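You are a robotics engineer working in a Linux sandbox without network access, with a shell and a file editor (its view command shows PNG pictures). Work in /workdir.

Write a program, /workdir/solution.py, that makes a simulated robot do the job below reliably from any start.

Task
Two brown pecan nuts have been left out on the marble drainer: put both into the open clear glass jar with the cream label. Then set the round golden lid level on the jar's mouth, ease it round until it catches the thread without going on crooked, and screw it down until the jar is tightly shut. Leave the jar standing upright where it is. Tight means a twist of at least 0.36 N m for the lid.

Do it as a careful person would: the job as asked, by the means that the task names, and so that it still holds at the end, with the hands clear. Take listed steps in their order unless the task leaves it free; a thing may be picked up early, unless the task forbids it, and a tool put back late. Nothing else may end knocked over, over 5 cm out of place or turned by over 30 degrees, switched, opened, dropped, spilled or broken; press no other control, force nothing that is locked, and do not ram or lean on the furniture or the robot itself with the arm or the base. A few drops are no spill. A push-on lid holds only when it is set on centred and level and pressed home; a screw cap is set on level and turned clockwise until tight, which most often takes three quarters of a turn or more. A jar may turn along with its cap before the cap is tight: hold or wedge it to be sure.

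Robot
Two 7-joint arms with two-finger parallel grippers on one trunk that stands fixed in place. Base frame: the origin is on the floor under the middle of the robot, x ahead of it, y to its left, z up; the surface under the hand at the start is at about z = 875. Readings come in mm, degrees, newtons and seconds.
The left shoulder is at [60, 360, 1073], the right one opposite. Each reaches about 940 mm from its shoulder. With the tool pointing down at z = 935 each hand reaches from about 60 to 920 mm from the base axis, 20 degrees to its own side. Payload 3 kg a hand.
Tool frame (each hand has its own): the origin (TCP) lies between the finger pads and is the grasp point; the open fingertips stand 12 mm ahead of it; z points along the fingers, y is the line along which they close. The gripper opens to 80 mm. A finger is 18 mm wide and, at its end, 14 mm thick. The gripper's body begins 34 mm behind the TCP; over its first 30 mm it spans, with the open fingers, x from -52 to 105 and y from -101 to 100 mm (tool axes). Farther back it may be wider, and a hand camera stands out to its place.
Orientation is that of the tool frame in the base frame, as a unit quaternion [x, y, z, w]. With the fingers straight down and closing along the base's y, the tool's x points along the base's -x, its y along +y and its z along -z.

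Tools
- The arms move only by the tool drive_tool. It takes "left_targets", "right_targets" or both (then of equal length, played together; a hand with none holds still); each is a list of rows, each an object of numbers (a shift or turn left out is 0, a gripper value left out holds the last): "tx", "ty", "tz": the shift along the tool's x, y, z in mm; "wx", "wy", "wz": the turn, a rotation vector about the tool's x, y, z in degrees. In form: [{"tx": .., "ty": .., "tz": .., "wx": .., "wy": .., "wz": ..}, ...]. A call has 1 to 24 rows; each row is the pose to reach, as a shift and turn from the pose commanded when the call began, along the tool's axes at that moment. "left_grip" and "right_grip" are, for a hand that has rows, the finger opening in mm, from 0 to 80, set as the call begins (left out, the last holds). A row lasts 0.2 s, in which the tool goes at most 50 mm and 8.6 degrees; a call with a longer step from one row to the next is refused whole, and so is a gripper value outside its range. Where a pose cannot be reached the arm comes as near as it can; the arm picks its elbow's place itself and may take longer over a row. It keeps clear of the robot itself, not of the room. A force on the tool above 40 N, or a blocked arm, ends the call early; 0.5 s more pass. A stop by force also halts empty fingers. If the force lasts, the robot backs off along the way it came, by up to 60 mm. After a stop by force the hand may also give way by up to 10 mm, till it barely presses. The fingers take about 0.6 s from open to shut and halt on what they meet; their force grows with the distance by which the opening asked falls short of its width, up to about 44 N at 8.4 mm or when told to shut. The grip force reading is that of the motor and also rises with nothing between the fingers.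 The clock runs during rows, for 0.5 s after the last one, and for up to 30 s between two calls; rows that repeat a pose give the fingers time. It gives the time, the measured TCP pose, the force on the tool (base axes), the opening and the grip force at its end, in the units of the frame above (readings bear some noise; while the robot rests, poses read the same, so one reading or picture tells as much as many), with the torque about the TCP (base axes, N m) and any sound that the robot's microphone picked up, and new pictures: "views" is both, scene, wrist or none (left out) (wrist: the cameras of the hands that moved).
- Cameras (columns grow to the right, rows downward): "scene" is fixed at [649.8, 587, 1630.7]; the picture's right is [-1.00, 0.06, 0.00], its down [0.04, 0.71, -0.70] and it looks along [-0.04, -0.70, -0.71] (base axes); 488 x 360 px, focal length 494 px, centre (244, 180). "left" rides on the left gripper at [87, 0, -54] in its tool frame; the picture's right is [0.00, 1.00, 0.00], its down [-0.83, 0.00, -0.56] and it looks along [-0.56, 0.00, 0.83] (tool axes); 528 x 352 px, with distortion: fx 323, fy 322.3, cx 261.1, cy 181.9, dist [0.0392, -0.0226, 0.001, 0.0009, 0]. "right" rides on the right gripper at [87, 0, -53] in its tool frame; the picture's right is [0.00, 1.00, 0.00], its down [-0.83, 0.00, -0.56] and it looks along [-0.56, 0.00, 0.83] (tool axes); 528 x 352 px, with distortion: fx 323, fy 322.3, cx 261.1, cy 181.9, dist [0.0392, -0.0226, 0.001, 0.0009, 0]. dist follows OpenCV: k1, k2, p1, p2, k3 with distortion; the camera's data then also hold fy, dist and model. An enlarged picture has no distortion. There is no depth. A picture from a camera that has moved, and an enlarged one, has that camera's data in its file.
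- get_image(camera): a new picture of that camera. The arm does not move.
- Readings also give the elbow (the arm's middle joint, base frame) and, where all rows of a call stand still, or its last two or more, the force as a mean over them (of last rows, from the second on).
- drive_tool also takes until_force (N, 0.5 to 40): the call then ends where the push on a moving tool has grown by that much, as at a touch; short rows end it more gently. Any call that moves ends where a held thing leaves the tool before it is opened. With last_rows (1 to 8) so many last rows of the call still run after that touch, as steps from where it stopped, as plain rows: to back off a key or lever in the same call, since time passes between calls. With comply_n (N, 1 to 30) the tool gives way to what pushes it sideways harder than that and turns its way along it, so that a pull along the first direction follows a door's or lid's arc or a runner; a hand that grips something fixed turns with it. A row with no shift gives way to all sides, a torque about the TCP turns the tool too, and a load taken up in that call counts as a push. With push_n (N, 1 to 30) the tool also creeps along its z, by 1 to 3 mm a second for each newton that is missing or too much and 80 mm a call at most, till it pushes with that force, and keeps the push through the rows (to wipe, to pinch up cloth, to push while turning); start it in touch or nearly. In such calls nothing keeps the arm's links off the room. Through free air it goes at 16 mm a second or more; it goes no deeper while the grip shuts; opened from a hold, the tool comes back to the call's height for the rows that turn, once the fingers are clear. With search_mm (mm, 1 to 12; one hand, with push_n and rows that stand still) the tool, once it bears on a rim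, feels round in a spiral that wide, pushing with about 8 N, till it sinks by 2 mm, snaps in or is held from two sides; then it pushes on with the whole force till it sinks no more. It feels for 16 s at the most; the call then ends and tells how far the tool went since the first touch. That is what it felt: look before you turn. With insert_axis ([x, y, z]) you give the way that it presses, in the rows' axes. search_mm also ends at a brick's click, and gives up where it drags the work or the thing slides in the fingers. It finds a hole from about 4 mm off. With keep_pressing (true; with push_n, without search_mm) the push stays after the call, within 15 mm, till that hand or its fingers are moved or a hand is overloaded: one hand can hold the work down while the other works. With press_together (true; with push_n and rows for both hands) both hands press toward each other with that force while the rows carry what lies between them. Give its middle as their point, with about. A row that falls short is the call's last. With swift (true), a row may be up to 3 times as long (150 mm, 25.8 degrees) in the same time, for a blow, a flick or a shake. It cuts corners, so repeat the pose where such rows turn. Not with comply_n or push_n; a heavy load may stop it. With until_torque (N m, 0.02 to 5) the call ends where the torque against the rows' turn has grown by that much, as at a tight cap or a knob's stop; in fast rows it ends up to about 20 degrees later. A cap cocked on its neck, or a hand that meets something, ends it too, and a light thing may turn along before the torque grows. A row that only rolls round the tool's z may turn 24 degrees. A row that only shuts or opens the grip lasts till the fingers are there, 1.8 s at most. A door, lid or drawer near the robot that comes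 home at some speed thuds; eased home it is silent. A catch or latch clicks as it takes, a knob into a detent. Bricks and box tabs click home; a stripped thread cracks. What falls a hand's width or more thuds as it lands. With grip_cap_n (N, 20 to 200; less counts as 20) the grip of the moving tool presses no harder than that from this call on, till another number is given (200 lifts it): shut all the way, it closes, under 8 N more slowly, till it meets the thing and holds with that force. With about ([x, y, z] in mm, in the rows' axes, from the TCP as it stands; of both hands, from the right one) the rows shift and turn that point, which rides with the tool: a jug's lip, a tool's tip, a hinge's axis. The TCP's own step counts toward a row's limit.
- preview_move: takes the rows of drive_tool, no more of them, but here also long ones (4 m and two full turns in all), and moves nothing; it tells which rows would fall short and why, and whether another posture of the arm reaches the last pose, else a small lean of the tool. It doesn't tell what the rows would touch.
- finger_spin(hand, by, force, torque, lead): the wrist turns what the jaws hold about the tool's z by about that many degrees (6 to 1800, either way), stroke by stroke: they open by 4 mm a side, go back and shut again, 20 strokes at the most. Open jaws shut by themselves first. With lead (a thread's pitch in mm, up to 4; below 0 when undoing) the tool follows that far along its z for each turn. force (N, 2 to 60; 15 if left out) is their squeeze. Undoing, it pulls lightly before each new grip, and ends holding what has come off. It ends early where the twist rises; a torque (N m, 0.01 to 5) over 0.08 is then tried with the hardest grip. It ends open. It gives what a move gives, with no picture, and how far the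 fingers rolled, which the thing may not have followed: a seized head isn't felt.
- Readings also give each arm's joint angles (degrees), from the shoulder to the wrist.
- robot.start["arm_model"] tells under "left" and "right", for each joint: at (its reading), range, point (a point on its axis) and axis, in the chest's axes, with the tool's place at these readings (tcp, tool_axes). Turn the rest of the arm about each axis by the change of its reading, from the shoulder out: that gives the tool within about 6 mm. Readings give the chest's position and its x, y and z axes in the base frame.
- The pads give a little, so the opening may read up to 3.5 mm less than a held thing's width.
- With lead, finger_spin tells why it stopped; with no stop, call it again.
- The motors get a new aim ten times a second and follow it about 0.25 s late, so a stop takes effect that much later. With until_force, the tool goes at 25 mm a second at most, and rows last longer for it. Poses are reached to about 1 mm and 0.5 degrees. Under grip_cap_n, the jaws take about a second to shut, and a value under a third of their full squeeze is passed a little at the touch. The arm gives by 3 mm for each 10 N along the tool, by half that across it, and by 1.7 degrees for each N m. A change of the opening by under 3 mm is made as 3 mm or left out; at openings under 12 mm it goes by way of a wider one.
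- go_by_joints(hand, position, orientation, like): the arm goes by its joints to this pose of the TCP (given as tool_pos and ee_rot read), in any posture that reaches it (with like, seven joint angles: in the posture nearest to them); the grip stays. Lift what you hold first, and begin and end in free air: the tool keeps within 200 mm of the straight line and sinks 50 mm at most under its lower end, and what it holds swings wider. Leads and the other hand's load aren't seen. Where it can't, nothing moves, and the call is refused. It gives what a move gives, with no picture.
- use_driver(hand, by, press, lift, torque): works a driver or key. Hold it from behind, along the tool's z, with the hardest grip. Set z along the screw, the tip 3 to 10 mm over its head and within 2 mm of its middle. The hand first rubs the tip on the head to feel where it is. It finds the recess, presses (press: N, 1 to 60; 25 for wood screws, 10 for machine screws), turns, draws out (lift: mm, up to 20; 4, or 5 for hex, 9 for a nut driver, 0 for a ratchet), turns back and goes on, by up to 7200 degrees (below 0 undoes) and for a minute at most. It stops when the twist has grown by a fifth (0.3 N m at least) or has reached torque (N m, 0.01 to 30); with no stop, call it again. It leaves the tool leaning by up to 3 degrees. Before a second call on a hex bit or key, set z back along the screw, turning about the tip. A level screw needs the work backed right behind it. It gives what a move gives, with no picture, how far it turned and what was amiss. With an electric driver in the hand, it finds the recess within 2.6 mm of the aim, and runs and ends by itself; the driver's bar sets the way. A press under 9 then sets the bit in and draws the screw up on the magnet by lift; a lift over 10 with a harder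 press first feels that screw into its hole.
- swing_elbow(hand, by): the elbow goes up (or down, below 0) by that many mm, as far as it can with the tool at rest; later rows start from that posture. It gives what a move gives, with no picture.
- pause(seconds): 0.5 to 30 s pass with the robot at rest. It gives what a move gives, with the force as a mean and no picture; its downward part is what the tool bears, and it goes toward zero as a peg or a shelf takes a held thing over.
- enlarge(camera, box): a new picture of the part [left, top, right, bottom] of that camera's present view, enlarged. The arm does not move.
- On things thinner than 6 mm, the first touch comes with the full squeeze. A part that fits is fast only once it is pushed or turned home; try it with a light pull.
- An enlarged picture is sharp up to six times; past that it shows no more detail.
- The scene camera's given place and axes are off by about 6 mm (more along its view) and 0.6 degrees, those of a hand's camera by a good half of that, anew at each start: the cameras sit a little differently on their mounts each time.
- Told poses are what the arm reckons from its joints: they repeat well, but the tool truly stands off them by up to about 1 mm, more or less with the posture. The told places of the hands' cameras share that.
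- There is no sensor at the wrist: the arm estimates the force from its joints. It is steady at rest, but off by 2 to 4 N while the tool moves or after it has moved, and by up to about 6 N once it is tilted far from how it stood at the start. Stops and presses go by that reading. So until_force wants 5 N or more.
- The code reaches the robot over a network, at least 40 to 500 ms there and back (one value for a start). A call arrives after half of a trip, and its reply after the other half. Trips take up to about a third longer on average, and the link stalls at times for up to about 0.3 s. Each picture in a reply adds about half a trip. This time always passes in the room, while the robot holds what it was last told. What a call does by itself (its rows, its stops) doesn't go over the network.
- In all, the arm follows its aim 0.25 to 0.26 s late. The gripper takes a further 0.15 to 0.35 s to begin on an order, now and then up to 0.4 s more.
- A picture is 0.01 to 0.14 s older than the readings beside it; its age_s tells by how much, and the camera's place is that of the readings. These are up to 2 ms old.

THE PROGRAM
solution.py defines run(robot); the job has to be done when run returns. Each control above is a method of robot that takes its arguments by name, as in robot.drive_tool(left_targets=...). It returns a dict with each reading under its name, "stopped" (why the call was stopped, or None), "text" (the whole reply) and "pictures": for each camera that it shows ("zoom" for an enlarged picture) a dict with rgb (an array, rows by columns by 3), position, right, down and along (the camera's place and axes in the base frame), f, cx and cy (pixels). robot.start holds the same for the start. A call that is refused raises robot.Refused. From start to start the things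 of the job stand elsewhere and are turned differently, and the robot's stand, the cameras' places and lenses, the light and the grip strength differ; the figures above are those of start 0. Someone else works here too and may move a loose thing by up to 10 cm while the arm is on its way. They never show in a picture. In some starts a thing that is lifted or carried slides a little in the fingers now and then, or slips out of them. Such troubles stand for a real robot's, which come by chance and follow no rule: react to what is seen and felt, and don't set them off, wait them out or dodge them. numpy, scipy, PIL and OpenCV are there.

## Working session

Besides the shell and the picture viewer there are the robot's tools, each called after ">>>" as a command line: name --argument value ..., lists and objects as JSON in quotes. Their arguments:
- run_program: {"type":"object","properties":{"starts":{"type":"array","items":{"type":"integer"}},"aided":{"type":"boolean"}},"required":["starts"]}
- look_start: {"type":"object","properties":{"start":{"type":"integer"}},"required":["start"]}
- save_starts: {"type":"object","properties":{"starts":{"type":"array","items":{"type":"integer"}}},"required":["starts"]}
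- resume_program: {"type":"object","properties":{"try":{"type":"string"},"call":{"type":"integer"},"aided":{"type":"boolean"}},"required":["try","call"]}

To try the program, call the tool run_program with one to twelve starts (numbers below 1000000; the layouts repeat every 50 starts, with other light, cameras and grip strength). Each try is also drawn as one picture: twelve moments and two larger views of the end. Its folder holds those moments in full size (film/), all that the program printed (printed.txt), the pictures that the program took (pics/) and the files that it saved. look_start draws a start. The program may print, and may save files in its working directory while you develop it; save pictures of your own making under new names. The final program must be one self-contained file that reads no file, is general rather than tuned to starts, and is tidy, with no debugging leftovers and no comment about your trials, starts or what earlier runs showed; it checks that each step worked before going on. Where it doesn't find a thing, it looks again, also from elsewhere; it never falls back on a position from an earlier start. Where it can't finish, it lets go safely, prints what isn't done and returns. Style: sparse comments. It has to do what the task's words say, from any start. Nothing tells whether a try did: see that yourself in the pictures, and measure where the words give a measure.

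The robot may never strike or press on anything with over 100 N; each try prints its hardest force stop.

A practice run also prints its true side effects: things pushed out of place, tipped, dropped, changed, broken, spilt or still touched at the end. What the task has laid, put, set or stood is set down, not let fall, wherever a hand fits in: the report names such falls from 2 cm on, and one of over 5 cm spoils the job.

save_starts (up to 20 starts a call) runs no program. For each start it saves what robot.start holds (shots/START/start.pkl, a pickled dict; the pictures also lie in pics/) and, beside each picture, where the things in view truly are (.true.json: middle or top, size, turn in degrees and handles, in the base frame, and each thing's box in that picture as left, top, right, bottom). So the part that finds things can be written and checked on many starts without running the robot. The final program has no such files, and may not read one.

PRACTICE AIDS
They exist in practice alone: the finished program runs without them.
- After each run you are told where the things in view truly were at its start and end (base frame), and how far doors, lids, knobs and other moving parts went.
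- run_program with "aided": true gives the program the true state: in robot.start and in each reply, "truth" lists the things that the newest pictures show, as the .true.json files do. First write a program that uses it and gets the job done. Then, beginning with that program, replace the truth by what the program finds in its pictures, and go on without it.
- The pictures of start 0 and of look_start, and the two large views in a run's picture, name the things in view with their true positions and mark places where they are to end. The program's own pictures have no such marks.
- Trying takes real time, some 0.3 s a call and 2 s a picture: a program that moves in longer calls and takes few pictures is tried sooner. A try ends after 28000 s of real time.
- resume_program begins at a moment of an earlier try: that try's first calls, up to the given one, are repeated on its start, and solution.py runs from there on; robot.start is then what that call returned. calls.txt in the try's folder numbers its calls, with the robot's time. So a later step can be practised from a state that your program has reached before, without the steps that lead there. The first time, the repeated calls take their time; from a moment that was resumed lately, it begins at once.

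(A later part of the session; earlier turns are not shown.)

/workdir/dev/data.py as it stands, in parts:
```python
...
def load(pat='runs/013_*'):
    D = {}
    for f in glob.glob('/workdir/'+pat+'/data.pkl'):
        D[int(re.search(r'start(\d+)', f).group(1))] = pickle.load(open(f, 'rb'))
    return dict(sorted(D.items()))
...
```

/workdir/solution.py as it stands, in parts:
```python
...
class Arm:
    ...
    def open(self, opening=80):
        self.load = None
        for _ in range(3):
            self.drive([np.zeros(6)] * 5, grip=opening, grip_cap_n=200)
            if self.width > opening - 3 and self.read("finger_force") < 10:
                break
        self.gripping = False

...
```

>>> run_program --starts '[512306,88810,403512,260916,777723,631838,44,45,46,47,48,49]'

```text
start 512306: the program ran to its end; ended at 277 s after 158 calls; force stops 0; side effects: none; picture: runs/048_start512306/film.png
truly, at the start (base frame, mm): pecan nut middle [703.0, -124.0, 887.0], turned -6.0 degrees; biscuit jar middle [503.0, -86.0, 929.0], turned 135.0 degrees; pecan nut middle [722.0, 63.0, 887.0], turned 13.0 degrees; spare wall tap middle [789.0, 56.0, 1162.0], turned to 0.0 degrees (shut 0.0, open 120.0); sink tap middle [744.0, -512.0, 1176.0], turned to 0.0 degrees (shut 0.0, open 120.0); lid middle [650.0, -20.0, 882.0], turned -90.0 degrees; dish sponge middle [798.0, 185.0, 913.0]; dish soap bottle middle [854.0, 71.0, 967.0], turned -80.0 degrees; sponge caddy middle [805.0, 175.0, 896.0], turned -86.0 degrees
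truly, at the end (base frame, mm): pecan nut middle [507.0, -76.0, 890.0], turned -10.0 degrees; biscuit jar middle [505.0, -86.0, 929.0], turned 135.0 degrees; pecan nut middle [485.0, -92.0, 899.0], turned -174.0 degrees; lid middle [505.0, -86.0, 979.0], turned 4.0 degrees; spare wall tap middle [789.0, 56.0, 1162.0], turned to 0.0 degrees (shut 0.0, open 120.0); sink tap middle [744.0, -512.0, 1176.0], turned to 0.0 degrees (shut 0.0, open 120.0); blue sink cloth middle [805.0, -67.0, 877.0], its own corners [[766.0, 68.0, 876.0], [746.0, -190.0, 876.0], [750.0, -191.0, 878.0], [776.0, 65.0, 881.0]], 51% lying open
truly, parts that move: spare wall tap turns from 0 (shut) to 120 (open) degrees: 0 at the start, 0 to 0 on the way, 0 at the end; sink tap turns from 0 (shut) to 120 (open) degrees: 0 at the start, 0 to 0 on the way, 0 at the end
Both nuts are in the jar and its lid is tight.

start 88810: the program ran to its end; ended at 342 s after 176 calls; force stops 0; side effects: none; picture: runs/048_start88810/film.png
truly, at the start (base frame, mm): pecan nut middle [635.0, -11.0, 887.0], turned 75.0 degrees; biscuit jar middle [531.0, 30.0, 929.0], turned -90.0 degrees; pecan nut middle [556.0, 109.0, 887.0], turned 110.0 degrees; spare wall tap middle [839.0, 106.0, 1162.0], turned to 0.0 degrees (shut 0.0, open 120.0); lid middle [700.0, 30.0, 882.0], turned -90.0 degrees; dish sponge middle [848.0, 235.0, 913.0]
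truly, at the end (base frame, mm): biscuit jar middle [530.0, 30.0, 929.0], turned -88.0 degrees; pecan nut middle [541.0, 41.0, 890.0], turned 120.0 degrees; lid middle [530.0, 30.0, 979.0], turned 4.0 degrees; spare wall tap middle [839.0, 106.0, 1162.0], turned to 0.0 degrees (shut 0.0, open 120.0); blue sink cloth middle [855.0, -17.0, 877.0], its own corners [[816.0, 118.0, 876.0], [796.0, -140.0, 876.0], [800.0, -141.0, 878.0], [826.0, 115.0, 881.0]], 51% lying open
truly, parts that move: spare wall tap turns from 0 (shut) to 120 (open) degrees: 0 at the start, 0 to 0 on the way, 0 at the end
Both nuts are in the jar and its lid is tight.

start 403512: the program ran to its end; ended at 320 s after 147 calls; force stops 0; side effects: none; picture: runs/048_start403512/film.png
truly, at the start (base frame, mm): pecan nut middle [734.0, -150.0, 887.0], turned -158.0 degrees; biscuit jar middle [530.0, -94.0, 930.0], turned 134.0 degrees; pecan nut middle [620.0, 56.0, 887.0], turned 85.0 degrees; spare wall tap middle [839.0, 106.0, 1162.0], turned to 0.0 degrees (shut 0.0, open 120.0); sink tap middle [794.0, -462.0, 1176.0], turned to 0.0 degrees (shut 0.0, open 120.0)
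truly, at the end (base frame, mm): pecan nut middle [518.0, -101.0, 893.0], turned -180.0 degrees; biscuit jar middle [532.0, -93.0, 929.0], turned 134.0 degrees; pecan nut middle [545.0, -95.0, 890.0], turned 90.0 degrees; lid middle [532.0, -93.0, 979.0], turned 1.0 degrees; blue sink cloth middle [855.0, -17.0, 877.0], its own corners [[816.0, 118.0, 876.0], [796.0, -140.0, 876.0], [800.0, -141.0, 878.0], [826.0, 115.0, 881.0]], 51% lying open
truly, parts that move: spare wall tap turns from 0 (shut) to 120 (open) degrees: 0 at the start, 0 to 0 on the way, 0 at the end; sink tap turns from 0 (shut) to 120 (open) degrees: 0 at the start, 0 to 0 on the way, 0 at the end
Both nuts are in the jar and its lid is tight.

start 260916: the program ran to its end; ended at 287 s after 132 calls; force stops 0; side effects: none; picture: runs/048_start260916/film.png
truly, at the start (base frame, mm): pecan nut middle [607.0, -213.0, 887.0], turned 125.0 degrees; biscuit jar middle [542.0, 50.0, 929.0], turned 160.0 degrees; pecan nut middle [694.0, 198.0, 887.0], turned 73.0 degrees; spare wall tap middle [839.0, 56.0, 1162.0], turned to 0.0 degrees (shut 0.0, open 120.0); sink tap middle [794.0, -512.0, 1176.0], turned to 0.0 degrees (shut 0.0, open 120.0); dish sponge middle [848.0, 185.0, 913.0]; lid middle [700.0, -20.0, 882.0], turned -90.0 degrees; sponge caddy middle [855.0, 175.0, 896.0], turned -86.0 degrees; dish soap bottle middle [904.0, 71.0, 967.0], turned -80.0 degrees
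truly, at the end (base frame, mm): pecan nut middle [526.0, 65.0, 899.0], turned 169.0 degrees; biscuit jar middle [544.0, 51.0, 929.0], turned 160.0 degrees; pecan nut middle [549.0, 47.0, 890.0], turned 55.0 degrees; lid middle [544.0, 51.0, 979.0], turned 10.0 degrees; spare wall tap middle [839.0, 56.0, 1162.0], turned to 0.0 degrees (shut 0.0, open 120.0); dish sponge middle [848.0, 185.0, 913.0]; sponge caddy middle [855.0, 175.0, 896.0], turned -86.0 degrees; blue sink cloth middle [855.0, -67.0, 877.0], its own corners [[816.0, 68.0, 876.0], [796.0, -190.0, 876.0], [800.0, -191.0, 878.0], [826.0, 65.0, 881.0]], 51% lying open
truly, parts that move: spare wall tap turns from 0 (shut) to 120 (open) degrees: 0 at the start, 0 to 0 on the way, 0 at the end; sink tap turns from 0 (shut) to 120 (open) degrees: 0 at the start, 0 to 0 on the way, 0 at the end; oven lamp switch turns from 0 (shut) to 30 (open) degrees: -0 at the start, -0 to -0 on the way, -0 at the end
Both nuts are in the jar and its lid is tight.

start 777723: the program ran to its end; ended at 326 s after 165 calls; force stops 0; side effects: none; picture: runs/048_start777723/film.png
truly, at the start (base frame, mm): pecan nut middle [545.0, -139.0, 887.0], turned -5.0 degrees; biscuit jar middle [478.0, -36.0, 929.0], turned 171.0 degrees; pecan nut middle [581.0, 138.0, 887.0], turned 42.0 degrees; spare wall tap middle [739.0, 56.0, 1162.0], turned to 0.0 degrees (shut 0.0, open 120.0); sink tap middle [694.0, -512.0, 1176.0], turned to 0.0 degrees (shut 0.0, open 120.0); lid middle [600.0, -20.0, 882.0], turned -90.0 degrees; blue sink cloth middle [755.0, -67.0, 877.0], its own corners [[716.0, 68.0, 876.0], [696.0, -190.0, 876.0], [700.0, -191.0, 878.0], [726.0, 65.0, 881.0]], 51%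 lying open; dish sponge middle [748.0, 185.0, 913.0]; dish soap bottle middle [804.0, 71.0, 967.0], turned -80.0 degrees
truly, at the end (base frame, mm): pecan nut middle [475.0, -21.0, 890.0], turned -34.0 degrees; biscuit jar middle [479.0, -35.0, 929.0], turned 170.0 degrees; pecan nut middle [499.0, -43.0, 890.0], turned 53.0 degrees; lid middle [479.0, -35.0, 979.0], turned 3.0 degrees; spare wall tap middle [739.0, 56.0, 1162.0], turned to 0.0 degrees (shut 0.0, open 120.0); sink tap middle [694.0, -512.0, 1176.0], turned to 0.0 degrees (shut 0.0, open 120.0); blue sink cloth middle [755.0, -67.0, 877.0], its own corners [[716.0, 68.0, 876.0], [696.0, -190.0, 876.0], [700.0, -191.0, 878.0], [726.0, 65.0, 881.0]], 51% lying open; dish soap bottle middle [804.0, 71.0, 967.0], turned -80.0 degrees; dish sponge middle [748.0, 185.0, 913.0]
truly, parts that move: spare wall tap turns from 0 (shut) to 120 (open) degrees: 0 at the start, 0 to 0 on the way, 0 at the end; sink tap turns from 0 (shut) to 120 (open) degrees: 0 at the start, 0 to 0 on the way, 0 at the end; oven lamp switch turns from 0 (shut) to 30 (open) degrees: -0 at the start, -0 to -0 on the way, -0 at the end; glass stove lid turns from 0 (shut) to 93 (open) degrees: -0 at the start, -0 to -0 on the way, -0 at the end
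Both nuts are in the jar and its lid is tight.

start 631838: the program ran to its end; ended at 279 s after 141 calls; force stops 0; side effects: none; picture: runs/048_start631838/film.png
truly, at the start (base frame, mm): pecan nut middle [566.0, -187.0, 887.0], turned 45.0 degrees; biscuit jar middle [541.0, -45.0, 929.0], turned -130.0 degrees; pecan nut middle [644.0, 177.0, 887.0], turned -134.0 degrees; sink tap middle [744.0, -512.0, 1176.0], turned to 0.0 degrees (shut 0.0, open 120.0); spare wall tap middle [789.0, 56.0, 1162.0], turned to 0.0 degrees (shut 0.0, open 120.0)
truly, at the end (base frame, mm): pecan nut middle [548.0, -49.0, 890.0], turned 51.0 degrees; biscuit jar middle [539.0, -43.0, 929.0], turned -131.0 degrees; pecan nut middle [529.0, -32.0, 890.0], turned -128.0 degrees; lid middle [539.0, -43.0, 979.0], turned -1.0 degrees; spare wall tap middle [789.0, 56.0, 1162.0], turned to 0.0 degrees (shut 0.0, open 120.0); blue sink cloth middle [805.0, -66.0, 877.0], its own corners [[766.0, 69.0, 876.0], [746.0, -190.0, 876.0], [750.0, -191.0, 878.0], [776.0, 65.0, 881.0]], 51% lying open; dish soap bottle middle [854.0, 71.0, 967.0], turned -80.0 degrees; dish sponge middle [798.0, 185.0, 913.0]; sponge caddy middle [805.0, 175.0, 896.0], turned -86.0 degrees
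truly, parts that move: sink tap turns from 0 (shut) to 120 (open) degrees: 0 at the start, 0 to 0 on the way, 0 at the end; spare wall tap turns from 0 (shut) to 120 (open) degrees: 0 at the start, 0 to 0 on the way, 0 at the end; oven lamp switch turns from 0 (shut) to 30 (open) degrees: -0 at the start, -0 to -0 on the way, -0 at the end
Both nuts are in the jar and its lid is tight.

start 44: the program ran to its end; ended at 282 s after 160 calls; force stops 0; side effects: none; picture: runs/048_start44/film.png
truly, at the start (base frame, mm): pecan nut middle [714.0, -120.0, 887.0], turned 6.0 degrees; biscuit jar middle [545.0, 55.0, 929.0], turned 32.0 degrees; pecan nut middle [654.0, 218.0, 887.0], turned -179.0 degrees; spare wall tap middle [839.0, 56.0, 1162.0], turned to 0.0 degrees (shut 0.0, open 120.0); dish sponge middle [848.0, 185.0, 913.0]; lid middle [700.0, -20.0, 882.0], turned -90.0 degrees
truly, at the end (base frame, mm): pecan nut middle [541.0, 38.0, 890.0], turned -41.0 degrees; biscuit jar middle [547.0, 56.0, 929.0], turned 34.0 degrees; pecan nut middle [548.0, 66.0, 890.0], turned 173.0 degrees; lid middle [547.0, 56.0, 979.0], turned 5.0 degrees; spare wall tap middle [839.0, 56.0, 1162.0], turned to 0.0 degrees (shut 0.0, open 120.0); dish sponge middle [848.0, 185.0, 913.0]; sponge caddy middle [855.0, 175.0, 896.0], turned -86.0 degrees; blue sink cloth middle [855.0, -67.0, 877.0], its own corners [[816.0, 68.0, 876.0], [796.0, -190.0, 876.0], [800.0, -191.0, 878.0], [826.0, 65.0, 881.0]], 51% lying open
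truly, parts that move: spare wall tap turns from 0 (shut) to 120 (open) degrees: 0 at the start, 0 to 0 on the way, 0 at the end; oven lamp switch turns from 0 (shut) to 30 (open) degrees: -0 at the start, -0 to -0 on the way, -0 at the end; glass stove lid turns from 0 (shut) to 93 (open) degrees: -0 at the start, -0 to -0 on the way, -0 at the end
Both nuts are in the jar and its lid is tight.

start 45: the program ran to its end; ended at 284 s after 147 calls; force stops 0; side effects: none; picture: runs/048_start45/film.png
truly, at the start (base frame, mm): pecan nut middle [475.0, -253.0, 887.0], turned 120.0 degrees; biscuit jar middle [454.0, -55.0, 929.0], turned 126.0 degrees; pecan nut middle [494.0, 54.0, 887.0], turned -93.0 degrees; sink tap middle [694.0, -512.0, 1176.0], turned to 0.0 degrees (shut 0.0, open 120.0); dish sponge middle [748.0, 185.0, 913.0]; sponge caddy middle [755.0, 175.0, 896.0], turned -86.0 degrees; dish soap bottle middle [804.0, 71.0, 967.0], turned -80.0 degrees; lid middle [600.0, -20.0, 882.0], turned -90.0 degrees
truly, at the end (base frame, mm): pecan nut middle [448.0, -51.0, 911.0], turned 133.0 degrees; biscuit jar middle [456.0, -56.0, 929.0], turned 127.0 degrees; pecan nut middle [449.0, -56.0, 890.0], turned -91.0 degrees; lid middle [456.0, -56.0, 979.0], turned 1.0 degrees; spare wall tap middle [739.0, 56.0, 1162.0], turned to 0.0 degrees (shut 0.0, open 120.0); blue sink cloth middle [755.0, -67.0, 877.0], its own corners [[716.0, 68.0, 876.0], [696.0, -190.0, 876.0], [700.0, -191.0, 878.0], [726.0, 65.0, 881.0]], 51% lying open
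truly, parts that move: sink tap turns from 0 (shut) to 120 (open) degrees: 0 at the start, 0 to 0 on the way, 0 at the end; spare wall tap turns from 0 (shut) to 120 (open) degrees: 0 at the start, 0 to 0 on the way, 0 at the end
Both nuts are in the jar and its lid is tight.

start 46: the program ran to its end; ended at 295 s after 152 calls; force stops 0; side effects: none; picture: runs/048_start46/film.png
truly, at the start (base frame, mm): pecan nut middle [647.0, -188.0, 887.0], turned -17.0 degrees; biscuit jar middle [480.0, -94.0, 930.0], turned -62.0 degrees; pecan nut middle [588.0, 166.0, 887.0], turned -168.0 degrees; spare wall tap middle [789.0, 106.0, 1162.0], turned to 0.0 degrees (shut 0.0, open 120.0); sink tap middle [744.0, -462.0, 1176.0], turned to 0.0 degrees (shut 0.0, open 120.0)
truly, at the end (base frame, mm): pecan nut middle [483.0, -86.0, 890.0], turned -11.0 degrees; biscuit jar middle [481.0, -94.0, 929.0], turned -58.0 degrees; pecan nut middle [502.0, -102.0, 908.0], turned -106.0 degrees; lid middle [481.0, -94.0, 979.0], turned 0.0 degrees; sink tap middle [744.0, -462.0, 1176.0], turned to 0.0 degrees (shut 0.0, open 120.0); spare wall tap middle [789.0, 106.0, 1162.0], turned to 0.0 degrees (shut 0.0, open 120.0); blue sink cloth middle [805.0, -17.0, 877.0], its own corners [[766.0, 118.0, 876.0], [746.0, -140.0, 876.0], [750.0, -141.0, 878.0], [776.0, 115.0, 881.0]], 51% lying open
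truly, parts that move: spare wall tap turns from 0 (shut) to 120 (open) degrees: 0 at the start, 0 to 0 on the way, 0 at the end; sink tap turns from 0 (shut) to 120 (open) degrees: 0 at the start, 0 to 0 on the way, 0 at the end; oven lamp switch turns from 0 (shut) to 30 (open) degrees: -0 at the start, -0 to -0 on the way, -0 at the end
Both nuts are in the jar and its lid is tight.

start 47: the program ran to its end; ended at 260 s after 146 calls; force stops 0; side effects: none; picture: runs/048_start47/film.png
truly, at the start (base frame, mm): pecan nut middle [666.0, -171.0, 887.0], turned 141.0 degrees; biscuit jar middle [501.0, -3.0, 929.0], turned -94.0 degrees; pecan nut middle [555.0, 233.0, 887.0], turned -63.0 degrees; sink tap middle [744.0, -462.0, 1176.0], turned to 0.0 degrees (shut 0.0, open 120.0); spare wall tap middle [789.0, 106.0, 1162.0], turned to 0.0 degrees (shut 0.0, open 120.0)
truly, at the end (base frame, mm): pecan nut middle [499.0, -14.0, 890.0], turned 145.0 degrees; biscuit jar middle [503.0, -4.0, 929.0], turned -93.0 degrees; pecan nut middle [495.0, 15.0, 890.0], turned -174.0 degrees; lid middle [503.0, -4.0, 979.0], turned -1.0 degrees; spare wall tap middle [789.0, 106.0, 1162.0], turned to 0.0 degrees (shut 0.0, open 120.0); sink tap middle [744.0, -462.0, 1176.0], turned to 0.0 degrees (shut 0.0, open 120.0); blue sink cloth middle [805.0, -17.0, 877.0], its own corners [[766.0, 118.0, 876.0], [746.0, -140.0, 876.0], [750.0, -141.0, 878.0], [776.0, 115.0, 881.0]], 51% lying open
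truly, parts that move: sink tap turns from 0 (shut) to 120 (open) degrees: 0 at the start, 0 to 0 on the way, 0 at the end; spare wall tap turns from 0 (shut) to 120 (open) degrees: 0 at the start, 0 to 0 on the way, 0 at the end
Both nuts are in the jar and its lid is tight.

start 48: the program ran to its end; ended at 279 s after 143 calls; force stops 0; side effects: none; picture: runs/048_start48/film.png
truly, at the start (base frame, mm): pecan nut middle [662.0, -231.0, 887.0], turned -102.0 degrees; biscuit jar middle [552.0, -60.0, 929.0], turned 21.0 degrees; pecan nut middle [700.0, 186.0, 887.0], turned -52.0 degrees; spare wall tap middle [789.0, 56.0, 1162.0], turned to 0.0 degrees (shut 0.0, open 120.0); sink tap middle [744.0, -512.0, 1176.0], turned to 0.0 degrees (shut 0.0, open 120.0); dish sponge middle [798.0, 185.0, 913.0]; lid middle [650.0, -20.0, 882.0], turned -90.0 degrees; sponge caddy middle [805.0, 175.0, 896.0], turned -86.0 degrees; dish soap bottle middle [854.0, 71.0, 967.0], turned -80.0 degrees
truly, at the end (base frame, mm): pecan nut middle [556.0, -67.0, 890.0], turned -103.0 degrees; biscuit jar middle [548.0, -60.0, 929.0], turned 20.0 degrees; lid middle [548.0, -60.0, 979.0], turned 0.0 degrees; spare wall tap middle [789.0, 56.0, 1162.0], turned to 0.0 degrees (shut 0.0, open 120.0); blue sink cloth middle [805.0, -67.0, 877.0], its own corners [[766.0, 68.0, 876.0], [746.0, -190.0, 876.0], [750.0, -191.0, 878.0], [776.0, 65.0, 881.0]], 51% lying open; sink tap middle [744.0, -512.0, 1176.0], turned to 0.0 degrees (shut 0.0, open 120.0); dish soap bottle middle [854.0, 71.0, 967.0], turned -80.0 degrees; dish sponge middle [798.0, 185.0, 913.0]; sponge caddy middle [805.0, 175.0, 896.0], turned -86.0 degrees
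truly, parts that move: spare wall tap turns from 0 (shut) to 120 (open) degrees: 0 at the start, 0 to 0 on the way, 0 at the end; sink tap turns from 0 (shut) to 120 (open) degrees: 0 at the start, 0 to 0 on the way, 0 at the end; front right burner knob turns from 0 (shut) to 160 (open) degrees: 0 at the start, 0 to 0 on the way, 0 at the end; back right burner knob turns from 0 (shut) to 160 (open) degrees: 0 at the start, 0 to 0 on the way, 0 at the end; glass stove lid turns from 0 (shut) to 93 (open) degrees: -0 at the start, -0 to -0 on the way, -0 at the end
Both nuts are in the jar and its lid is tight.

start 49: the program ran to its end; ended at 276 s after 155 calls; force stops 0; side effects: none; picture: runs/048_start49/film.png
truly, at the start (base frame, mm): pecan nut middle [719.0, -171.0, 887.0], turned 34.0 degrees; biscuit jar middle [537.0, -47.0, 929.0], turned 167.0 degrees; pecan nut middle [671.0, 158.0, 887.0], turned -55.0 degrees; sink tap middle [744.0, -512.0, 1176.0], turned to 0.0 degrees (shut 0.0, open 120.0); spare wall tap middle [789.0, 56.0, 1162.0], turned to 0.0 degrees (shut 0.0, open 120.0); dish sponge middle [798.0, 185.0, 913.0]; lid middle [650.0, -20.0, 882.0], turned -90.0 degrees; sponge caddy middle [805.0, 175.0, 896.0], turned -86.0 degrees; front right pan grate middle [465.0, 539.0, 886.0], turned -90.0 degrees; front right burner cap middle [465.0, 539.0, 887.0], turned -90.0 degrees; dish soap bottle middle [854.0, 71.0, 967.0], turned -80.0 degrees
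truly, at the end (base frame, mm): pecan nut middle [533.0, -52.0, 890.0], turned 28.0 degrees; biscuit jar middle [534.0, -47.0, 929.0], turned 167.0 degrees; lid middle [534.0, -47.0, 979.0], turned 4.0 degrees; blue sink cloth middle [805.0, -67.0, 877.0], its own corners [[766.0, 68.0, 876.0], [746.0, -190.0, 876.0], [750.0, -191.0, 878.0], [776.0, 65.0, 881.0]], 51% lying open; dish soap bottle middle [854.0, 71.0, 967.0], turned -80.0 degrees; dish sponge middle [798.0, 185.0, 913.0]
truly, parts that move: sink tap turns from 0 (shut) to 120 (open) degrees: 0 at the start, 0 to 0 on the way, 0 at the end; spare wall tap turns from 0 (shut) to 120 (open) degrees: 0 at the start, 0 to 0 on the way, 0 at the end; front right burner knob turns from 0 (shut) to 160 (open) degrees: 0 at the start, 0 to 0 on the way, 0 at the end; back right burner knob turns from 0 (shut) to 160 (open) degrees: 0 at the start, 0 to 0 on the way, 0 at the end; oven knob turns from 0 (shut) to 170 (open) degrees: 0 at the start, 0 to 0 on the way, 0 at the end; back left burner knob turns from 0 (shut) to 160 (open) degrees: 0 at the start, 0 to 0 on the way, 0 at the end
Both nuts are in the jar and its lid is tight.
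```

```bash
cd /workdir; python3 - <<'EOF'
import glob,json,numpy as np
from PIL import Image
ims=[]
for run,jar in (('048_start88810',(530,30)),('048_start48',(550,-60)),('048_start49',(535,-47))):
    best=[]
    for p in sorted(glob.glob(f'/workdir/runs/{run}/pics/*.json')):
        if 'true' in p or 'scene' in p: continue
        pos=json.load(open(p)).get('position')
        if pos and np.hypot(pos[0]-jar[0],pos[1]-jar[1])<20 and pos[2]>1120: best.append(p)
    print(run,[b.split('/')[-1] for b in best])
    ims.append(Image.open(best[-1].replace('.json','.png')).convert('RGB').crop((130,0,400,220)))
o=Image.new('RGB',(810,220))
for i,im in enumerate(ims): o.paste(im,(270*i,0))
o.save('/tmp/a.png')
EOF
cmp solution.py runs/048_start49/solution.py && echo final-matches; grep -n -E "truth|pickle|harness|start [0-9]" solution.py; grep -c "" solution.py; grep -n "#" solution.py | cut -c1-110; cat runs/04[368]_*/printed.txt | sort | uniq -c
```

```text
048_start88810 ['052_left.json', '080_left.json']
048_start48 ['051_right.json', '081_right.json']
048_start49 ['045_right.json', '074_right.json']
final-matches
1082
12:# Lengths are in mm, angles in degrees, forces in N and torques in N m.
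27:# Measured from the cloth's front corner on the sink's side.
30:FIXTURES = [  # x range, y range, z range
31:    ((118, 400), (-900, 900), (0, 2000)),  # wall
32:    ((14, 102), (300, 440), (0, 918)),  # caddy
33:    ((33, 65), (328, 434), (0, 949)),  # sponge
34:    ((79, 135), (236, 292), (0, 1061)),  # soap bottle
35:    ((29, 160), (226, 262), (1025, 1140)),  # tap spout
36:    ((11, 160), (214, 284), (1135, 1200)),  # tap handle
37:    ((-30, 160), (-365, -275), (1130, 1400)),  # sink tap
38:    ((-130, 160), (-345, -295), (1290, 1400)),  # its spout
41:# The hand as boxes in the tool frame, without its fingers.
52:LOOKOUTS = [  # x, y toward the arm's own side, z, inward turn
110:# ---------------------------------------------------------------- pictures
390:# ---------------------------------------------------------------- arms
594:# ---------------------------------------------------------------- the job
619:    # Finding things
692:    # Moving about
760:    # Picking up
858:    # The nuts
876:            # A nut that was let go in the mouth, and lies nowhere else, is hidden under the other.
896:    # The lid
1029:    # Letting go
     36 Both nuts are in the jar and its lid is tight.
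      2 While screwing the lid tight: go_by_joints was refused: it found no way there; nothing moved.
```

View /tmp/a.png

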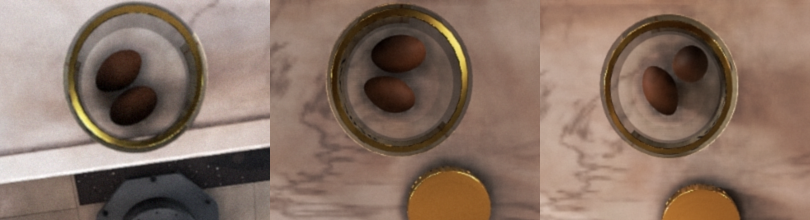

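View /workdir/runs/048_start49/film.png

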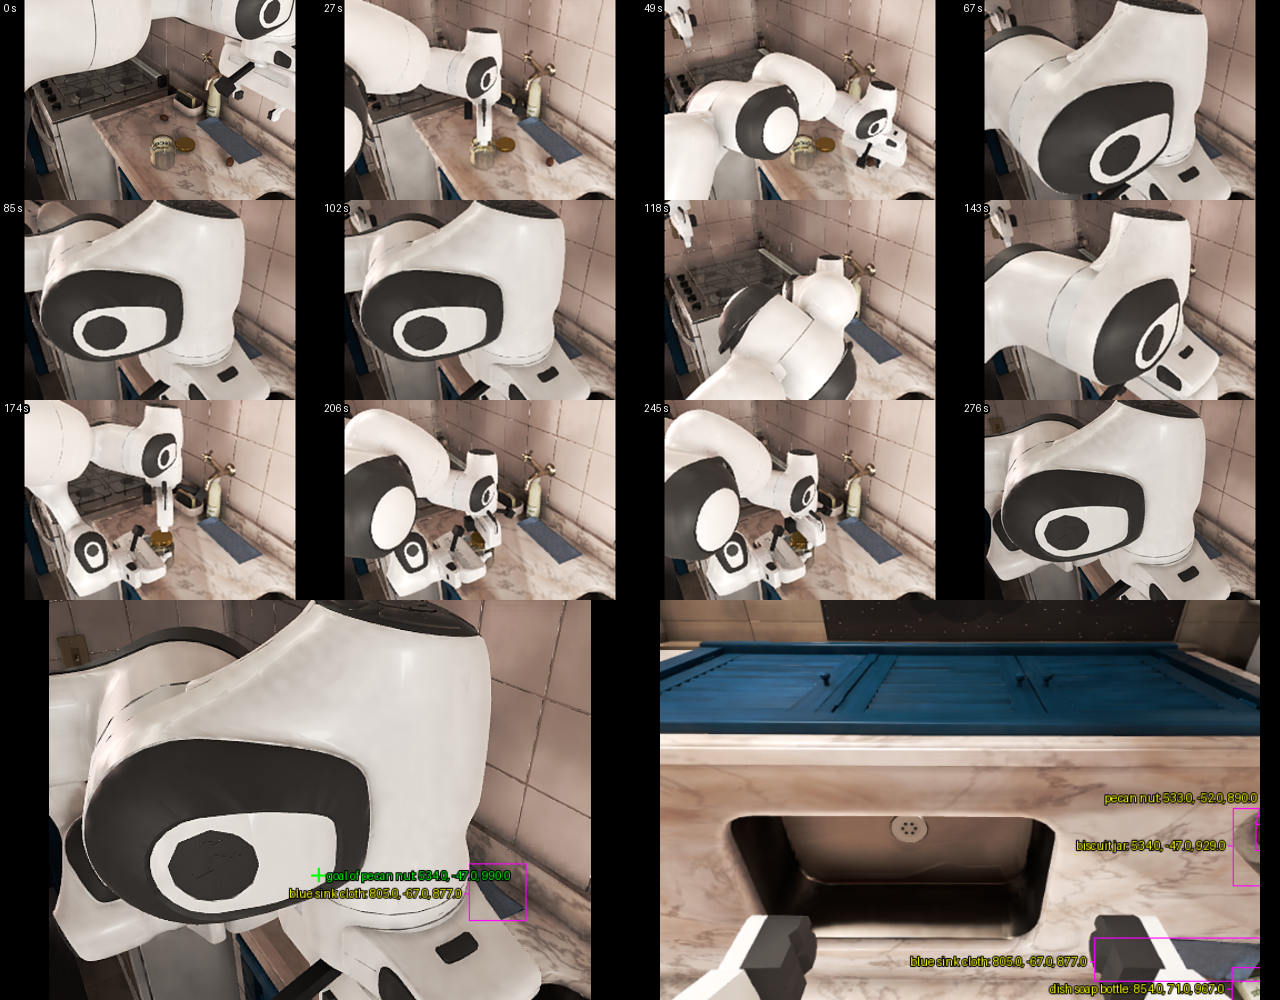

